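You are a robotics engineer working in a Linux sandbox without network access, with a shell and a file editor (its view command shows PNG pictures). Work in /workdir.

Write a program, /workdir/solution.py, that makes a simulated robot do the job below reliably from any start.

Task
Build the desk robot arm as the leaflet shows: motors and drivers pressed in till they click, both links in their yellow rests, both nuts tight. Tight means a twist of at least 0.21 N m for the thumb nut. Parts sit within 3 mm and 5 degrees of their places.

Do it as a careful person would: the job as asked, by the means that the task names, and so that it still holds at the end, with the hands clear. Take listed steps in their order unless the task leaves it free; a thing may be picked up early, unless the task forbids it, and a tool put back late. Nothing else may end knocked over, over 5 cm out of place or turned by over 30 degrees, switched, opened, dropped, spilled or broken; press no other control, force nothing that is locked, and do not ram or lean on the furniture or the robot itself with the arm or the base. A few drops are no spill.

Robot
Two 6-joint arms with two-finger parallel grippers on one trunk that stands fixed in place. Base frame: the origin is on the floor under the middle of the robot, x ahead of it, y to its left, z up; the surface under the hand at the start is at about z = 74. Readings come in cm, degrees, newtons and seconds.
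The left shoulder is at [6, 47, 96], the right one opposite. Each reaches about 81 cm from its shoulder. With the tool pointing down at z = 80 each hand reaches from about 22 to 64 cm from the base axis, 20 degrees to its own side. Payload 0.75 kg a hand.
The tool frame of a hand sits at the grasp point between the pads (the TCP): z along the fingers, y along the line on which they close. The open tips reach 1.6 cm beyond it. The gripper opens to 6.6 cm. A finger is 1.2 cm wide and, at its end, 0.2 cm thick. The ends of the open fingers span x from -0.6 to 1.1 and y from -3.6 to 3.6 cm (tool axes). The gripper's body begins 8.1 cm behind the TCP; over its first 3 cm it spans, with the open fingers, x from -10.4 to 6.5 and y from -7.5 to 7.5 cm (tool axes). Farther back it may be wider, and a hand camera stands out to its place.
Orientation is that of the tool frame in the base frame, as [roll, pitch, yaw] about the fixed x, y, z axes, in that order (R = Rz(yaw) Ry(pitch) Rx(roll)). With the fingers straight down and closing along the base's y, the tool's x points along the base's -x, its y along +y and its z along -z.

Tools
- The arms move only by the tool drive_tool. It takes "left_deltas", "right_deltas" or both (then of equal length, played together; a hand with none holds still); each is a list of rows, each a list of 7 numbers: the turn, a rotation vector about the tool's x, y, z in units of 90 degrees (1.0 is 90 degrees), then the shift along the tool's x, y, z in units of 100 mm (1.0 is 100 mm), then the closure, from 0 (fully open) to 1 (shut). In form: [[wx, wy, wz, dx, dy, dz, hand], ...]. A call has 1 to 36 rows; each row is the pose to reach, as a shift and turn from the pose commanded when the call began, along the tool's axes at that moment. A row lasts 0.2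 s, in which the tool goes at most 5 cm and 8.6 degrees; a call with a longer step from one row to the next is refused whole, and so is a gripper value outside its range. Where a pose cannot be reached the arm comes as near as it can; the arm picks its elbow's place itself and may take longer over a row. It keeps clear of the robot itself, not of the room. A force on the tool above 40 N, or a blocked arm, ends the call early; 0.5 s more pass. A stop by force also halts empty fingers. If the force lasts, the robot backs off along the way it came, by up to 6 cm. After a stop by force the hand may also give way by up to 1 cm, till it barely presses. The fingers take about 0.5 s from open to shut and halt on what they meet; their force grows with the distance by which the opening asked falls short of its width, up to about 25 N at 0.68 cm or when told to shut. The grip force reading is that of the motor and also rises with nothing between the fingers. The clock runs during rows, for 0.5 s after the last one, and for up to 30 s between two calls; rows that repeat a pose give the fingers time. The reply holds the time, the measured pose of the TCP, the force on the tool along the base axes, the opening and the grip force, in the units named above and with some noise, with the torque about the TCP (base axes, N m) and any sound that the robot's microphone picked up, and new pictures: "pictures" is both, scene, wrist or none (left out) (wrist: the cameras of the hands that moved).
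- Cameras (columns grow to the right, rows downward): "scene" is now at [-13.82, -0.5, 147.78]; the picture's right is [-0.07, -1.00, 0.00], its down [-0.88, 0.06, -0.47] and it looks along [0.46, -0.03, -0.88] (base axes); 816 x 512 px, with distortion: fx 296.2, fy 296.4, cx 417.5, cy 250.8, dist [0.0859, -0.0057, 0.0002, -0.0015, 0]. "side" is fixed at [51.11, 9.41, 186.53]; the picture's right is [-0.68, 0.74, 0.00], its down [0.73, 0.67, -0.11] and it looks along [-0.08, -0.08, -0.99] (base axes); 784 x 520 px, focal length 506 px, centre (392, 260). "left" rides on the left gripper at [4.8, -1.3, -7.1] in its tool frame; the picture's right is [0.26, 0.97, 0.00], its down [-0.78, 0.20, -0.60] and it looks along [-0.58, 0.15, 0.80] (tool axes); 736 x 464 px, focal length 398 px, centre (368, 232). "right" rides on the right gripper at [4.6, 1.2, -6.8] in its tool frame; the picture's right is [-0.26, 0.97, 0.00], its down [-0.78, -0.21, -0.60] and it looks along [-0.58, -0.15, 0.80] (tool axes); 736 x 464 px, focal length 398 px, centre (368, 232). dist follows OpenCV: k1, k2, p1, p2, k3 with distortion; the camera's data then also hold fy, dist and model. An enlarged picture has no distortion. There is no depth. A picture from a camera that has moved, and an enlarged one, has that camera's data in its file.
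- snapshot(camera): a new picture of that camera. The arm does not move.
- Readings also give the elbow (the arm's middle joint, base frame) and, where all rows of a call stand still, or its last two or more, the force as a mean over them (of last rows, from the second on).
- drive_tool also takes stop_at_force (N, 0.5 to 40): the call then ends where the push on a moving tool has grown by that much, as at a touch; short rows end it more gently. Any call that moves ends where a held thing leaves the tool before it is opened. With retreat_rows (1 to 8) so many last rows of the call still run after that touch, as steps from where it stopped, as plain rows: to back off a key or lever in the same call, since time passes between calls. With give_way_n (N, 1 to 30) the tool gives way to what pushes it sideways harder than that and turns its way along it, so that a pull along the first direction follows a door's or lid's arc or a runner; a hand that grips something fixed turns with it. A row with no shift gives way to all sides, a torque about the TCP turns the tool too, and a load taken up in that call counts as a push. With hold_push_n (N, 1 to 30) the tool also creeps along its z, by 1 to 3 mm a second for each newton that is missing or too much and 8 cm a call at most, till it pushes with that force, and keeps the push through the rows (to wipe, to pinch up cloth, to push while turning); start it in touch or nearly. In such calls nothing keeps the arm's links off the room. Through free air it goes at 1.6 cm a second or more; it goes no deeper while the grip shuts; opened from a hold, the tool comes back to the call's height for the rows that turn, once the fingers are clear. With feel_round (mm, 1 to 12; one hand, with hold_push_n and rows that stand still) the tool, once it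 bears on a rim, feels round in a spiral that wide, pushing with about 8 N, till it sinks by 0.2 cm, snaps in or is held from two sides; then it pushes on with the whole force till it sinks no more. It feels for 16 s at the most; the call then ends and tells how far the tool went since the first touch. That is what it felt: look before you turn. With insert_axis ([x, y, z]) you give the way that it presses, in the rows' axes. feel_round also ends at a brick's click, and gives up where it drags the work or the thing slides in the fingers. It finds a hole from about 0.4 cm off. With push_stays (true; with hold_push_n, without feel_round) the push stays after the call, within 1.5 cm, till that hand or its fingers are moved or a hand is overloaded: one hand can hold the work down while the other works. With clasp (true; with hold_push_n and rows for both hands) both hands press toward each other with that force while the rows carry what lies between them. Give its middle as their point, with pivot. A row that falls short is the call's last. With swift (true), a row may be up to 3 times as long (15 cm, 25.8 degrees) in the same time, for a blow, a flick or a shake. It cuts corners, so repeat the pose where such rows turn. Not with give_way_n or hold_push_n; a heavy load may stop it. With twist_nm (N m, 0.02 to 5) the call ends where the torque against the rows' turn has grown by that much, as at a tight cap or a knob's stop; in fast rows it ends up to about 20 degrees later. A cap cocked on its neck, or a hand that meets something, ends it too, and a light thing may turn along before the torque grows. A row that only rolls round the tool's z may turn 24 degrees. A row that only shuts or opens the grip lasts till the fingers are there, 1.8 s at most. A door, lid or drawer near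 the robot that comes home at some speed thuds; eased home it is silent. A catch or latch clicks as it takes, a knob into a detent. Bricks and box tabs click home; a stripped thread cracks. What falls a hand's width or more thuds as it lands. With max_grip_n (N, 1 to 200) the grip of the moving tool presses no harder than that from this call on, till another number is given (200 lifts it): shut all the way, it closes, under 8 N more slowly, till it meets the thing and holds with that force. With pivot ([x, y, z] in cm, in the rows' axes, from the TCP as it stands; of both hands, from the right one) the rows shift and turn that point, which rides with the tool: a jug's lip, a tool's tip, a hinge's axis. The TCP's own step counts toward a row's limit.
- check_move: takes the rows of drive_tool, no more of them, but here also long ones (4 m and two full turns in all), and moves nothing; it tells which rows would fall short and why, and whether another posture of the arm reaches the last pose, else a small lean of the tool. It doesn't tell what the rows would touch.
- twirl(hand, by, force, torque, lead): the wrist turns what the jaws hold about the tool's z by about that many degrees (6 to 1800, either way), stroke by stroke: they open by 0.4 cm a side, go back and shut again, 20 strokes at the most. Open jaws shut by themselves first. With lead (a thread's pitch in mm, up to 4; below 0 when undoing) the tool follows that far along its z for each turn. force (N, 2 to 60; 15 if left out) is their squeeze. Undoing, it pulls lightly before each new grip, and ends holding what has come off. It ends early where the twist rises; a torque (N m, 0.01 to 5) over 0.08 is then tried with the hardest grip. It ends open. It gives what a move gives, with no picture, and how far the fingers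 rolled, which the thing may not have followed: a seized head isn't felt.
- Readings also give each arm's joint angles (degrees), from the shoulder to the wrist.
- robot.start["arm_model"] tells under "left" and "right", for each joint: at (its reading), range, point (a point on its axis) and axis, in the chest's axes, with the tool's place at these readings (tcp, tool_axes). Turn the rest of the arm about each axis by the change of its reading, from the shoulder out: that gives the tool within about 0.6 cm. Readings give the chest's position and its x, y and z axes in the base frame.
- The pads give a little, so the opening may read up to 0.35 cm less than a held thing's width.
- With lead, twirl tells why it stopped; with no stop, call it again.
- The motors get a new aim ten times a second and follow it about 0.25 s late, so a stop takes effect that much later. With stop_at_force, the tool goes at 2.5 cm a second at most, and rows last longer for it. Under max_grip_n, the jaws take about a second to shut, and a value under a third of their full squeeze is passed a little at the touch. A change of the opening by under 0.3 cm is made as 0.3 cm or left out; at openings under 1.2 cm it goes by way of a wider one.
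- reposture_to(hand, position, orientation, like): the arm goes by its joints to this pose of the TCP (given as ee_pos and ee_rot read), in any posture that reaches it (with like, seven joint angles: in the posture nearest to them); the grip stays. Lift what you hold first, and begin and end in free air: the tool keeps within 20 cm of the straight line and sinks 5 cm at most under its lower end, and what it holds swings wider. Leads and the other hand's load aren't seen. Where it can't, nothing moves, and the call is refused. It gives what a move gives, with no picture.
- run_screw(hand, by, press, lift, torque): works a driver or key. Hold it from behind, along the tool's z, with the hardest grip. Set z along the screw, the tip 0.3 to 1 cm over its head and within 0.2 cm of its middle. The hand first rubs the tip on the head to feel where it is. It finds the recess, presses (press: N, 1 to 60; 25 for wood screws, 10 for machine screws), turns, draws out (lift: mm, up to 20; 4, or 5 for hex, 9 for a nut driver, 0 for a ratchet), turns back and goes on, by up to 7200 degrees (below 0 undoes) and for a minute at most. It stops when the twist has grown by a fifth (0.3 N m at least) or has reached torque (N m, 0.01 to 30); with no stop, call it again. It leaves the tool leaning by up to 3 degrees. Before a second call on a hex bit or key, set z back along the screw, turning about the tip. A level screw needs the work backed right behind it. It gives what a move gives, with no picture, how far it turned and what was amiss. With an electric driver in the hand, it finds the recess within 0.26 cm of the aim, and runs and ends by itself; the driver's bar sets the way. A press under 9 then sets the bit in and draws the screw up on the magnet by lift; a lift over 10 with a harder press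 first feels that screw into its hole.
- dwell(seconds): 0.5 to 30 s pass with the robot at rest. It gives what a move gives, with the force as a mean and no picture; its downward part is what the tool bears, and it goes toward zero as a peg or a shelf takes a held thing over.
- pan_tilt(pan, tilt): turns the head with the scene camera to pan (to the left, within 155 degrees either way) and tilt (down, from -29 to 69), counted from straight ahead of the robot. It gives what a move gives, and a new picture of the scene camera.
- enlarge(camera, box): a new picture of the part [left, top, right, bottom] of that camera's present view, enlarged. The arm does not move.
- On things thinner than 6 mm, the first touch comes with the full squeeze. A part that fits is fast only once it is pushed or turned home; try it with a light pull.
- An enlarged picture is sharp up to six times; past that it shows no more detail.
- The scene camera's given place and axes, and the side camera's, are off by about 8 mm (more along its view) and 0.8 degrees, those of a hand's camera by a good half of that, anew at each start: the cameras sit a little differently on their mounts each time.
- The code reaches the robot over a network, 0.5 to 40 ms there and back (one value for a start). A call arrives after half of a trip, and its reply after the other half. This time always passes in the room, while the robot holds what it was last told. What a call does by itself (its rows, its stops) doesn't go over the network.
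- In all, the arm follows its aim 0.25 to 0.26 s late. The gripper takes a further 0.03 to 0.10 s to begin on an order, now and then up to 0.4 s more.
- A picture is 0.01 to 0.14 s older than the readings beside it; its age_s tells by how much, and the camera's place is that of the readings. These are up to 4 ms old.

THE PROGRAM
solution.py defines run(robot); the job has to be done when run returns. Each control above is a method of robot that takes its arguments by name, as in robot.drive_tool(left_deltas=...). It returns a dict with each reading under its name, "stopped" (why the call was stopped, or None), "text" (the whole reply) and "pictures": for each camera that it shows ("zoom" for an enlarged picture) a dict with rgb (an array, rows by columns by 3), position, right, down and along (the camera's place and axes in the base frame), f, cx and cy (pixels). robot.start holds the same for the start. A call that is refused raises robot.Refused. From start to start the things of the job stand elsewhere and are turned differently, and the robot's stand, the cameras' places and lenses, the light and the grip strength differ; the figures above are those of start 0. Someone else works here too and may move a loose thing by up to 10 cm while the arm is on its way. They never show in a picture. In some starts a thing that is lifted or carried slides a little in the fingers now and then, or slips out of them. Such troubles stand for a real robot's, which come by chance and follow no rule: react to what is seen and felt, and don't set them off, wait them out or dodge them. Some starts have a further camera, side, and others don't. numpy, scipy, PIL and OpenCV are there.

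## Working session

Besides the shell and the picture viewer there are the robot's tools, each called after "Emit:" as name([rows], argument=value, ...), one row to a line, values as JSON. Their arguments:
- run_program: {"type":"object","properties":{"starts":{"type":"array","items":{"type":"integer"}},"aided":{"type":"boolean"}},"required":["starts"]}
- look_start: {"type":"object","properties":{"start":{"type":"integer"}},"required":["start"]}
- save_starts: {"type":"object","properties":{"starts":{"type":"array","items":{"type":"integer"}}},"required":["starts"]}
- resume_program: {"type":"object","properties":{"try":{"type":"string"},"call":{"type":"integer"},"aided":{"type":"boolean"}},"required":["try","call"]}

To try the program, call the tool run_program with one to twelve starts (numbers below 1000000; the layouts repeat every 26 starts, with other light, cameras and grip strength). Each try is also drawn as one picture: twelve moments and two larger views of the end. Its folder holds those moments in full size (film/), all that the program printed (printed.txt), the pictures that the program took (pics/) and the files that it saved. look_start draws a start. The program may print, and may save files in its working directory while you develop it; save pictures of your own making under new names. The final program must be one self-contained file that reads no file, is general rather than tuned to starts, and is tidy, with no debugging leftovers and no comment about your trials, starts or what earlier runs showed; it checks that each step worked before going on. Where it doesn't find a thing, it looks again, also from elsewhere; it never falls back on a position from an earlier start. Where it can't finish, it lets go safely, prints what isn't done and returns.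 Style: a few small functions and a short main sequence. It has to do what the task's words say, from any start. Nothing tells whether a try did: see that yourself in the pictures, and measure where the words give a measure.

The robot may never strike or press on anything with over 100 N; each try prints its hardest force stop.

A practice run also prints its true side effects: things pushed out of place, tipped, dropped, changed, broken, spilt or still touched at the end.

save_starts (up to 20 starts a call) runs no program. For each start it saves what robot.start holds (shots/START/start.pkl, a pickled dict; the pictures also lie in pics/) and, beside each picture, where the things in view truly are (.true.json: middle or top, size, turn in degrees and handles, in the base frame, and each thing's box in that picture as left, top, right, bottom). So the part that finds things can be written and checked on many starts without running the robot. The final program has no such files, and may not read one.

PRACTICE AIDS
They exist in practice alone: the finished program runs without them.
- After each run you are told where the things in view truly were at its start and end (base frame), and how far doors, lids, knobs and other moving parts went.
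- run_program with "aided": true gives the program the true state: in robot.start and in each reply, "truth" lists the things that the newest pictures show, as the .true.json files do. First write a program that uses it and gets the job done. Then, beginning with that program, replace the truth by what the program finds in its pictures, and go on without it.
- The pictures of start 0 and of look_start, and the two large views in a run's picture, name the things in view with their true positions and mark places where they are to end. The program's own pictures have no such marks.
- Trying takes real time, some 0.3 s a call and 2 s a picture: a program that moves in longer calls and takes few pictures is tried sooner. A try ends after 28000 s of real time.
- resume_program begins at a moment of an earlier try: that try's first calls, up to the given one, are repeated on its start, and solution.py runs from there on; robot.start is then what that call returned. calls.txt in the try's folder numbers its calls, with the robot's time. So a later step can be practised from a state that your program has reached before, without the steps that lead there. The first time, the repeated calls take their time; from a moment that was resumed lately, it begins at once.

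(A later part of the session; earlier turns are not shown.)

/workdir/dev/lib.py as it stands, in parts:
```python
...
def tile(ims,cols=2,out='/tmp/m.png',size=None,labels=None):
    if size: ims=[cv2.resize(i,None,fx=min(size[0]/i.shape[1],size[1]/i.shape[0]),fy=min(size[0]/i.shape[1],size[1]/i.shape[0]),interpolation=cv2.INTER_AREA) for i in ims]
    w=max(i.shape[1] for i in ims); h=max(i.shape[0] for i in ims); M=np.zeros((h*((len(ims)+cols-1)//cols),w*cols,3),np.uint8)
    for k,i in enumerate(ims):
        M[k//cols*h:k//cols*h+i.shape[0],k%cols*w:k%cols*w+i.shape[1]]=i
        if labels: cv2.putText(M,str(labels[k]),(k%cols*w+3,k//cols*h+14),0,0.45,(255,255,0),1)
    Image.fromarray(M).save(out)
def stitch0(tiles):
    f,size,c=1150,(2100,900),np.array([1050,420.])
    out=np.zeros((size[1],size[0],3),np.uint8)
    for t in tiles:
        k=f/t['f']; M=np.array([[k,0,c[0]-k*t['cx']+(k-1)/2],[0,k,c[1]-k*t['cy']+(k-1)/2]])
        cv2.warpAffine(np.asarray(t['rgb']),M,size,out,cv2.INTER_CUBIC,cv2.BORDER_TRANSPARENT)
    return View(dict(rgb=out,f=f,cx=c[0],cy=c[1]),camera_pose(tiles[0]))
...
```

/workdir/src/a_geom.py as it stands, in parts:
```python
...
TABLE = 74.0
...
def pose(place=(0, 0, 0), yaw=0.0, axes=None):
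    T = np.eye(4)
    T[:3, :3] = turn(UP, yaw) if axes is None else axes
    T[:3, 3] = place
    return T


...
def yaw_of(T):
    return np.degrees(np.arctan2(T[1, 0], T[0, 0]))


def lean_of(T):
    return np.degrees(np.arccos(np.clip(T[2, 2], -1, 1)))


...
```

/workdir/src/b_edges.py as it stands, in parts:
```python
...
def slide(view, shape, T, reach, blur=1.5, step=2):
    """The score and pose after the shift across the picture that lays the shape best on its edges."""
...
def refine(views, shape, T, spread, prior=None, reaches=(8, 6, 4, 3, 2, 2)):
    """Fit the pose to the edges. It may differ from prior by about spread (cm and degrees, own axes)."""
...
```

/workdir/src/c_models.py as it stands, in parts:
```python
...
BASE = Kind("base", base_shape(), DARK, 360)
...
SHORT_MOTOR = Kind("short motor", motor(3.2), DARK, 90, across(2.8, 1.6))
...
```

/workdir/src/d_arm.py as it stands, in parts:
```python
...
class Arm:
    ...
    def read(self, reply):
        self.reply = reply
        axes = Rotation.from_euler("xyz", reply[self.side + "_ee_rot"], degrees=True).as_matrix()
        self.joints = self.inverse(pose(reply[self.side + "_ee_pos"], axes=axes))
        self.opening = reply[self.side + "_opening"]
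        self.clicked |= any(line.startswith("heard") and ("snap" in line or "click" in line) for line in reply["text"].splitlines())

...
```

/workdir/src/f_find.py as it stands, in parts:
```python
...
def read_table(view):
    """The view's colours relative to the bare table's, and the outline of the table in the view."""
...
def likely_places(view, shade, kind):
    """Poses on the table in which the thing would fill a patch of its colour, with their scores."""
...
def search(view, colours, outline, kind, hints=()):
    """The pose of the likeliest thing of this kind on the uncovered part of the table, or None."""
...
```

```bash
cd /workdir; cat dev/t_find.py | head -40; ls runs/026_start8/pics runs/026_start8; cat runs/026_start11/log.txt; cat runs/026_start8/pics/*zoom*.json | head -c 700
```

```text
exec(open('/workdir/dev/lib.py').read())
NAMES={'arm base':BASE,'upper arm link':UPPER_LINK,'forearm link':FOREARM,'ball bearing':BEARING,'large gear':LARGE_GEAR,'small gear':SMALL_GEAR,'suction cup':CUP,'guide bush':BUSH,'lift rod':BLOCK,'tall motor':TALL_MOTOR,'short motor':SHORT_MOTOR,'thumb nut':NUT,'motor driver':DRIVER}
ims=[]
for f in sorted(glob.glob('runs/018*/survey.pkl')):
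    t0=time.time(); D=pickle.load(open(f,'rb')); v=stitch0(D['tiles']); col,out=read_table(v)
    tr={}
    for t in D['truth']: tr.setdefault(NAMES[t['name']].name,[]).append(t)
    I=np.clip(v.rgb,0,255).astype(np.uint8).copy(); cv2.polylines(I,[out],True,(255,255,0),2); s=f[14:17]+' '
    for k in (BASE,LEAFLET,BLOCK,UPPER_LINK,FOREARM,BUSH,CUP,NUT,NUT,DRIVER,DRIVER,SMALL_GEAR,SMALL_GEAR,LARGE_GEAR,LARGE_GEAR,TALL_MOTOR,SHORT_MOTOR,BEARING,BEARING,BEARING,SHORT_MOTOR,LARGE_GEAR,NUT):
        r=search(v,col,out,k)
        if r is None: s+=f'{k.name[:4]} - '; continue
        m,fit=r
        if k is BASE:
            t=tr['base'][0]; B=pose((*t['centre'][:2],74),t['yaw'])
            ft=refine([v],k.shape,fit.pose,(3,3,1,.8,.8,3),reaches=(3,2,2)); v.camera=B@inv(ft.pose)@v.camera; fit=ft._replace(pose=B)
        c=apply(fit.pose,(6 if k is UPPER_LINK else 5.5 if k is FOREARM else 0,0,0))
        e=min([np.hypot(*(c[:2]-t['centre'][:2])) for t in tr.get(k.name,[])] or [0])
        s+=f'{k.name[:4]} {m*100:.0f}/{fit.share*100:.0f}/{e:.1f} '
        for p in v.outline(k.shape,fit.pose)[1]: cv2.circle(I,(int(p[0]),int(p[1])),1,(0,255,255),-1)
        v.cover(k.shape,fit.pose,3)
        if k is BLOCK: v.cover(ROD.shape,fit.pose@pose(.4*UP),3)
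    print(s,'%.1fs'%(time.time()-t0),on_table(v,out)[:,0].min().round(1)); ims.append(I[:,200:1900])
tile([ims[6],ims[8]],1,size=(1400,740))
runs/026_start8:
calls.txt
film
film.png
pics
printed.txt
solution.py

runs/026_start8/pics:
000_left.json
000_left.png
000_right.json
000_right.png
000_scene.json
000_scene.png
000_side.json
000_side.png
004_scene.json
004_scene.png
005_zoom.json
005_zoom.png
006_zoom.json
006_zoom.png
007_zoom.json
007_zoom.png
008_zoom.json
008_zoom.png
009_zoom.json
009_zoom.png
010_zoom.json
010_zoom.png
9 8 survey [48.54 -8.24] -90.02 ['short motor'] 2
{"position": [-12.22, -0.02, 149.55], "right": [-0.0022, -1.0, 0.0], "down": [-0.7554, 0.0017, -0.6552], "along": [0.6552, -0.0015, -0.7554], "f": 1167.7, "cx": 965.0, "cy": 405.9, "age_s": 0.051}{"position": [-12.22, -0.02, 149.55], "right": [-0.0022, -1.0, 0.0], "down": [-0.7554, 0.0017, -0.6552], "along": [0.6552, -0.0015, -0.7554], "f": 1166.6, "cx": -149.1, "cy": 406.1, "age_s": 0.025}{"position": [-12.22, -0.02, 149.55], "right": [-0.0022, -1.0, 0.0], "down": [-0.7554, 0.0017, -0.6553], "along": [0.6553, -0.0015, -0.7554], "f": 1165.0, "cx": 408.7, "cy": 405.9, "age_s": 0.022}{"position": [-12.22, -0.02, 149.55], "right": [-0.0022, -1.0, 0.0], "down": [-0.7554, 0.0017, -0.6553], "along
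```

```bash
cd /workdir; cat >> dev/lib.py <<'E'
def load_pic(p):
    d=json.load(open(p[:-4]+'.json')); d['rgb']=np.asarray(Image.open(p).convert('RGB')); return d
def survey_view(run,k=0):
    return stitch0([load_pic(p) for p in sorted(glob.glob(f'/workdir/runs/{run}/pics/*_zoom.png'))[6*k:6*k+6]])
E
cat > /tmp/t.py <<'E'
exec(open('/workdir/dev/lib.py').read())
ims=[]
for run in ('026_start8','026_start11'):
    v=survey_view(run); col,out=read_table(v)
    I=np.clip(v.rgb,0,255).astype(np.uint8).copy(); cv2.polylines(I,[out],True,(255,255,0),2); ims.append(I[:,100:2000])
    for kind in (BASE,SHORT_MOTOR):
        shade = np.any([cv2.inRange(col, *span) for span in kind.colours], axis=0)
        pl=likely_places(v, cv2.blur(shade * cv2.fillConvexPoly(np.zeros(shade.shape, np.float32), out, 1), (5, 5)), kind)
        print([(round(m,2),T[:2,3].round(0)) for m,T in pl[:24:3]])
        print(search(v,col,out,kind))
tile(ims,1,size=(1200,560))
E
python3 /tmp/t.py
```

```text
[(np.float32(0.86), array([49., 14.])), (np.float32(0.83), array([50., 15.])), (np.float32(0.81), array([50., 15.])), (np.float32(0.78), array([50., 15.])), (np.float32(0.76), array([50., 15.])), (np.float32(0.7), array([48., 15.])), (np.float32(0.7), array([47., 15.])), (np.float32(0.68), array([48., 15.]))]
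None
[(np.float32(0.97), array([45.,  1.])), (np.float32(0.96), array([44., 28.])), (np.float32(0.93), array([60., 39.])), (np.float32(0.86), array([80.,  3.])), (np.float32(0.84), array([45.,  1.])), (np.float32(0.82), array([45.,  1.]))]
[[ 0.85  0.53  0.   61.97]
 [-0.53  0.85 -0.   39.87]
 [-0.   -0.    1.   74.01]
 [ 0.    0.    0.    1.  ]]
[(np.float32(0.87), array([47., -9.])), (np.float32(0.83), array([48., -7.])), (np.float32(0.82), array([48., -8.])), (np.float32(0.8), array([48., -8.])), (np.float32(0.77), array([48., -8.])), (np.float32(0.74), array([48., -8.])), (np.float32(0.7), array([47., -8.])), (np.float32(0.68), array([45., -8.]))]
[[-0.    1.   -0.   48.53]
 [-1.   -0.    0.01 -8.24]
 [ 0.01  0.    1.   73.98]
 [ 0.    0.    0.    1.  ]]
[(np.float32(0.99), array([ 42., -21.])), (np.float32(0.93), array([ 42., -21.])), (np.float32(0.9), array([34., 17.])), (np.float32(0.86), array([34., 17.])), (np.float32(0.83), array([42.,  5.])), (np.float32(0.8), array([34., 17.]))]
[[ 0.95  0.31  0.   35.27]
 [-0.31  0.95  0.   17.47]
 [-0.   -0.    1.   74.01]
 [ 0.    0.    0.    1.  ]]
```

View /tmp/m.png

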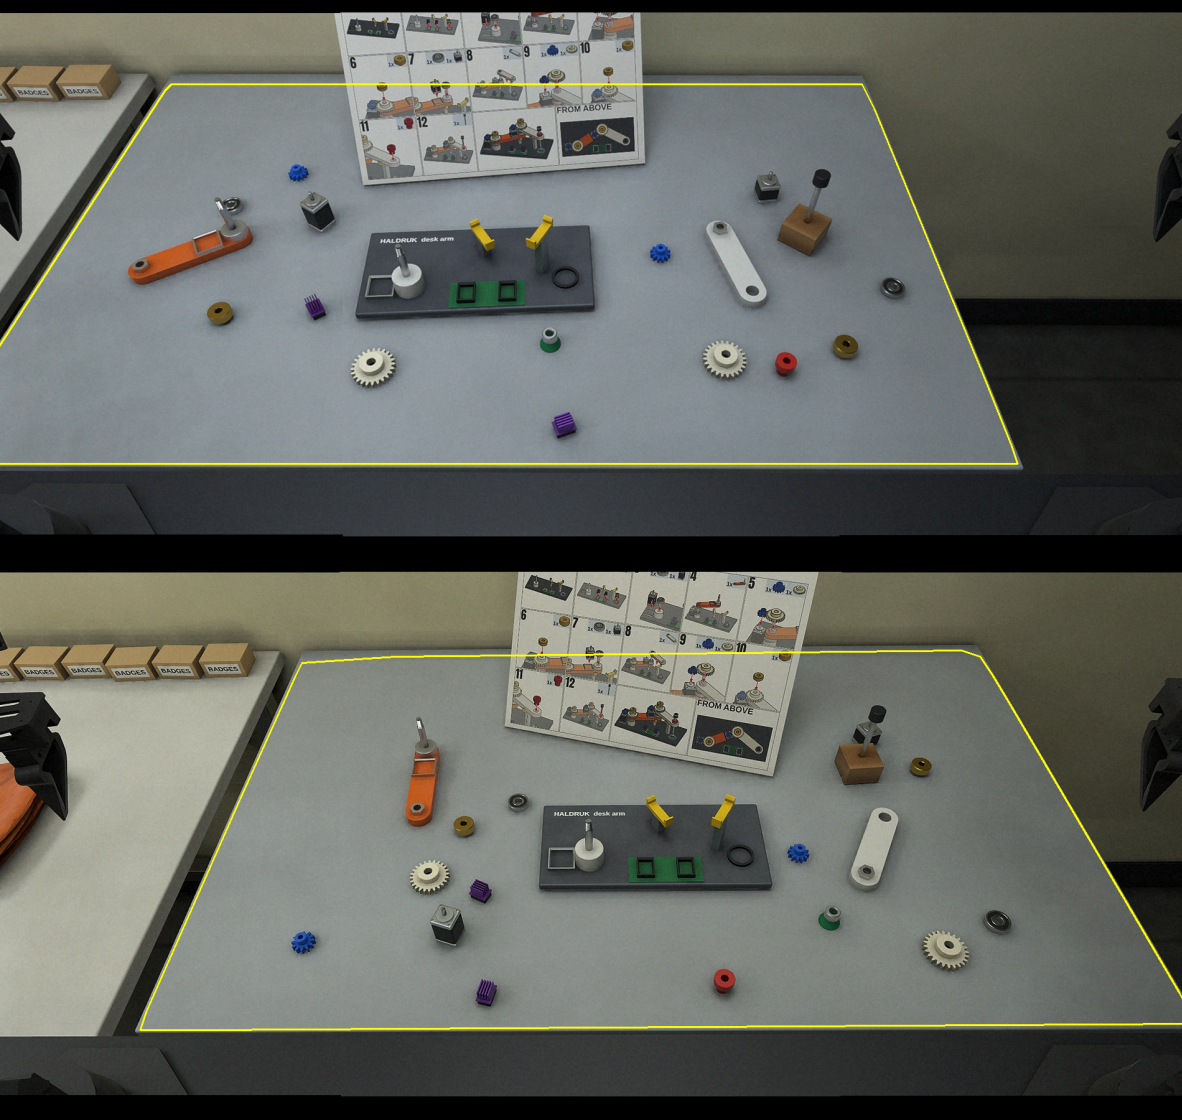

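```bash
cd /workdir
cat > /tmp/t.py <<'E'
exec(open('/workdir/dev/lib.py').read())
for run in ['026_start%d'%i for i in (8,0,1,2,3,4,5,9,11)]:
    view=survey_view(run); col,out=read_table(view); kind=BASE
    shade = np.any([cv2.inRange(col, *span) for span in kind.colours], axis=0)
    pl=likely_places(view, cv2.blur(shade * cv2.fillConvexPoly(np.zeros(shade.shape, np.float32), out, 1), (5, 5)), kind)
    places = [(match, *slide(view, kind.shape, T, 14)) for match, T in pl if match > 0.3]
    places=sorted(places, key=lambda place: -place[0] - 2 * place[1])[:8]
    for sp,re in (((1, 1, 0.1, 0.3, 0.3, 8),(8, 5, 3, 2, 2)),((1, 1, 0.6, 0.8, 0.8, 8),(8, 5, 3, 2, 2))):
        fits=[refine([view], kind.shape, T, sp, pose((*T[:2, 3], TABLE), yaw_of(T)), re) for m,_,T in places]
        b=max(fits,key=lambda f:f.share)
        print(run,[(round(yaw_of(p[2])),int(100*f.share)) for p,f in zip(places,fits)][:6], b.pose[:3,3], '%.1f'%lean_of(b.pose))
E
python3 /tmp/t.py
```

```text
026_start8 [(-87, 45), (-90, 42), (-83, 34), (-80, 30), (-93, 34), (-77, 31)] [50.97 15.12 74.03] 0.2
026_start8 [(-87, 91), (-90, 91), (-83, 47), (-80, 33), (-93, 40), (-77, 32)] [48.75 14.66 76.82] 0.8
026_start0 [(-93, 90), (-97, 90), (-90, 90), (-100, 44), (-87, 32), (-103, 37)] [49.5   2.31 74.36] 0.6
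026_start0 [(-93, 92), (-97, 92), (-90, 92), (-100, 51), (-87, 34), (-103, 38)] [49.3   2.33 74.6 ] 0.9
026_start1 [(100, 95), (97, 95), (107, 51), (103, 68), (110, 42), (93, 37)] [56.82  1.01 73.93] 0.5
026_start1 [(100, 95), (97, 95), (107, 52), (103, 61), (110, 45), (93, 37)] [56.84  1.01 73.91] 0.6
026_start2 [(-97, 69), (-100, 59), (-93, 70), (-90, 36), (-103, 40), (-87, 31)] [48.84  4.04 74.34] 0.9
026_start2 [(-97, 91), (-100, 90), (-93, 90), (-90, 37), (-103, 41), (-87, 31)] [48.2   4.1  75.16] 1.1
026_start3 [(-83, 91), (-87, 91), (-80, 56), (-90, 52), (-77, 38), (-93, 36)] [52.84  1.63 74.33] 0.3
026_start3 [(-83, 92), (-87, 92), (-80, 60), (-90, 56), (-77, 37), (-93, 40)] [52.69  1.62 74.5 ] 0.2
026_start4 [(83, 80), (90, 51), (80, 51), (87, 80), (93, 39), (77, 33)] [52.08 -1.09 73.79] 0.6
026_start4 [(83, 91), (90, 64), (80, 54), (87, 79), (93, 46), (77, 35)] [52.68 -1.12 73.15] 0.8
026_start5 [(-77, 93), (-80, 93), (-73, 70), (-83, 54), (-70, 45), (-87, 37)] [51.44  1.44 73.98] 0.1
026_start5 [(-77, 94), (-80, 94), (-73, 70), (-83, 57), (-70, 45), (-87, 38)] [51.44  1.44 73.97] 0.2
026_start9 [(-93, 93), (-97, 92), (-90, 93), (-100, 51), (-87, 35), (-83, 30)] [54.89 13.26 74.01] 0.1
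026_start9 [(-93, 93), (-97, 92), (-90, 92), (-100, 49), (-87, 40), (-83, 30)] [54.88 13.26 74.02] 0.1
026_start11 [(-90, 92), (-87, 92), (-93, 64), (-83, 36), (-97, 42), (-80, 33)] [48.53 -8.24 73.98] 0.6
026_start11 [(-90, 92), (-87, 92), (-93, 64), (-83, 42), (-97, 45), (-80, 34)] [48.54 -8.26 73.97] 0.8
```

```bash
cd /workdir; grep -E "rolled|tight|nut at|STOP" runs/023_start10/log.txt | cut -c1-190 | awk 'NR<5 || NR>19' | head -44
```

```text
652 790     rolled 147.57 154.57 [ 0.01  0.89 -0.01  0.03  0.07  0.43] [ 0.08 -0.08  0.61] [0.0, 0.08, 0.08] [1.9, -0.8, 4.6] 2.58 
658 797     nut at [0.03 0.05 0.63] hand [-0.13  0.07  0.5 ]
664 806     rolled 160 3.77 [0.09 0.71 0.03 0.21 1.08 0.58] [ 0.09 -0.07  0.59] [-0.39, -0.12, 0.04] [4.7, -7.0, -0.6] 2.58 
665 808     rolled 151.23 155.08 [0.16 0.67 0.04 0.05 0.84 0.51] [ 0.1  -0.11  0.56] [-0.33, -0.18, 0.05] [0.9, -3.0, 0.0] 2.58 
736 909     nut at [ 0.05 -0.08  0.09] hand [-0.12  0.05 -0.02]
742 916    STOP drive_tool stopped in row 6 (left hand): the torque grew by the amount asked
742 916     rolled 160 -74.39 [0. 0. 0. 0. 0. 0.] [ 0.13 -0.08  0.18] [-0.04, -0.1, -0.07] [-1.6, 1.1, 0.4] 2.70 
744 918     tight -74.65 1.76 [ 0.13 -0.09  0.19] [0.21, 0.13, 0.16] 2.70 
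745 919     tight -72.74 1.34 [ 0.13 -0.1   0.18] [0.13, 0.14, 0.24] 2.70 
746 920     tight -71.72 1.83 [ 0.13 -0.09  0.19] [-0.19, -0.1, 0.23] 2.70 
747 921     tight -70.21 1.82 [ 0.13 -0.09  0.19] [-0.17, -0.07, 0.25] 2.70 
748 922     tight -68.98 2.09 [ 0.13 -0.09  0.2 ] [0.25, 0.15, 0.29] 2.70 
749 922     tight -67.48 2.08 [ 0.13 -0.09  0.2 ] [-0.14, -0.1, 0.25] 2.70 
750 923     tight -66.19 2.30 [ 0.14 -0.09  0.21] [0.01, 0.2, 0.42] 2.70 
751 924     tight -64.49 2.10 [ 0.14 -0.09  0.21] [-0.16, -0.05, 0.3] 2.70 
752 925     tight -62.76 1.87 [ 0.14 -0.09  0.22] [-0.14, -0.08, 0.31] 2.70 
753 926     tight -61.84 2.45 [ 0.15 -0.1   0.22] [0.09, 0.26, 0.46] 2.70 
754 927     tight -60.39 2.50 [ 0.15 -0.09  0.22] [-0.1, -0.03, 0.34] 2.70 
755 928     tight -59.12 2.73 [ 0.16 -0.09  0.22] [0.07, 0.29, 0.4] 2.70 
756 929     tight -57.54 2.65 [ 0.18 -0.1   0.23] [0.16, 0.28, 0.41] 2.70 
757 930     tight -55.80 2.40 [ 0.19 -0.1   0.23] [0.05, 0.05, 0.39] 2.70 
758 931     tight -54.48 2.59 [ 0.19 -0.1   0.22] [0.16, 0.25, 0.45] 2.70 
759 932     tight -52.59 2.20 [ 0.19 -0.1   0.23] [0.02, 0.01, 0.32] 2.72 
760 933     tight -50.69 1.80 [ 0.19 -0.11  0.23] [0.07, -0.02, 0.29] 2.72 
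761 934     tight -49.32 1.92 [ 0.19 -0.11  0.24] [0.06, -0.01, 0.27] 2.72 
762 934     tight -47.49 1.60 [ 0.2  -0.11  0.24] [0.08, -0.01, 0.31] 2.72 
763 935     tight -45.86 1.46 [ 0.2  -0.11  0.25] [0.09, -0.03, 0.27] 2.72 
764 936     tight -44.38 1.48 [ 0.2  -0.12  0.25] [0.13, 0.06, 0.22] 2.72 
765 937     tight -42.95 1.56 [ 0.2  -0.12  0.25] [0.12, 0.09, 0.22] 2.72 
766 938     tight -41.43 1.53 [ 0.19 -0.12  0.26] [0.13, 0.03, 0.23] 2.72 
767 939     tight -39.69 1.30 [ 0.19 -0.13  0.26] [0.11, 0.02, 0.22] 2.70 
768 940     tight -38.32 1.42 [ 0.18 -0.13  0.26] [0.06, 0.04, 0.22] 2.70 
```

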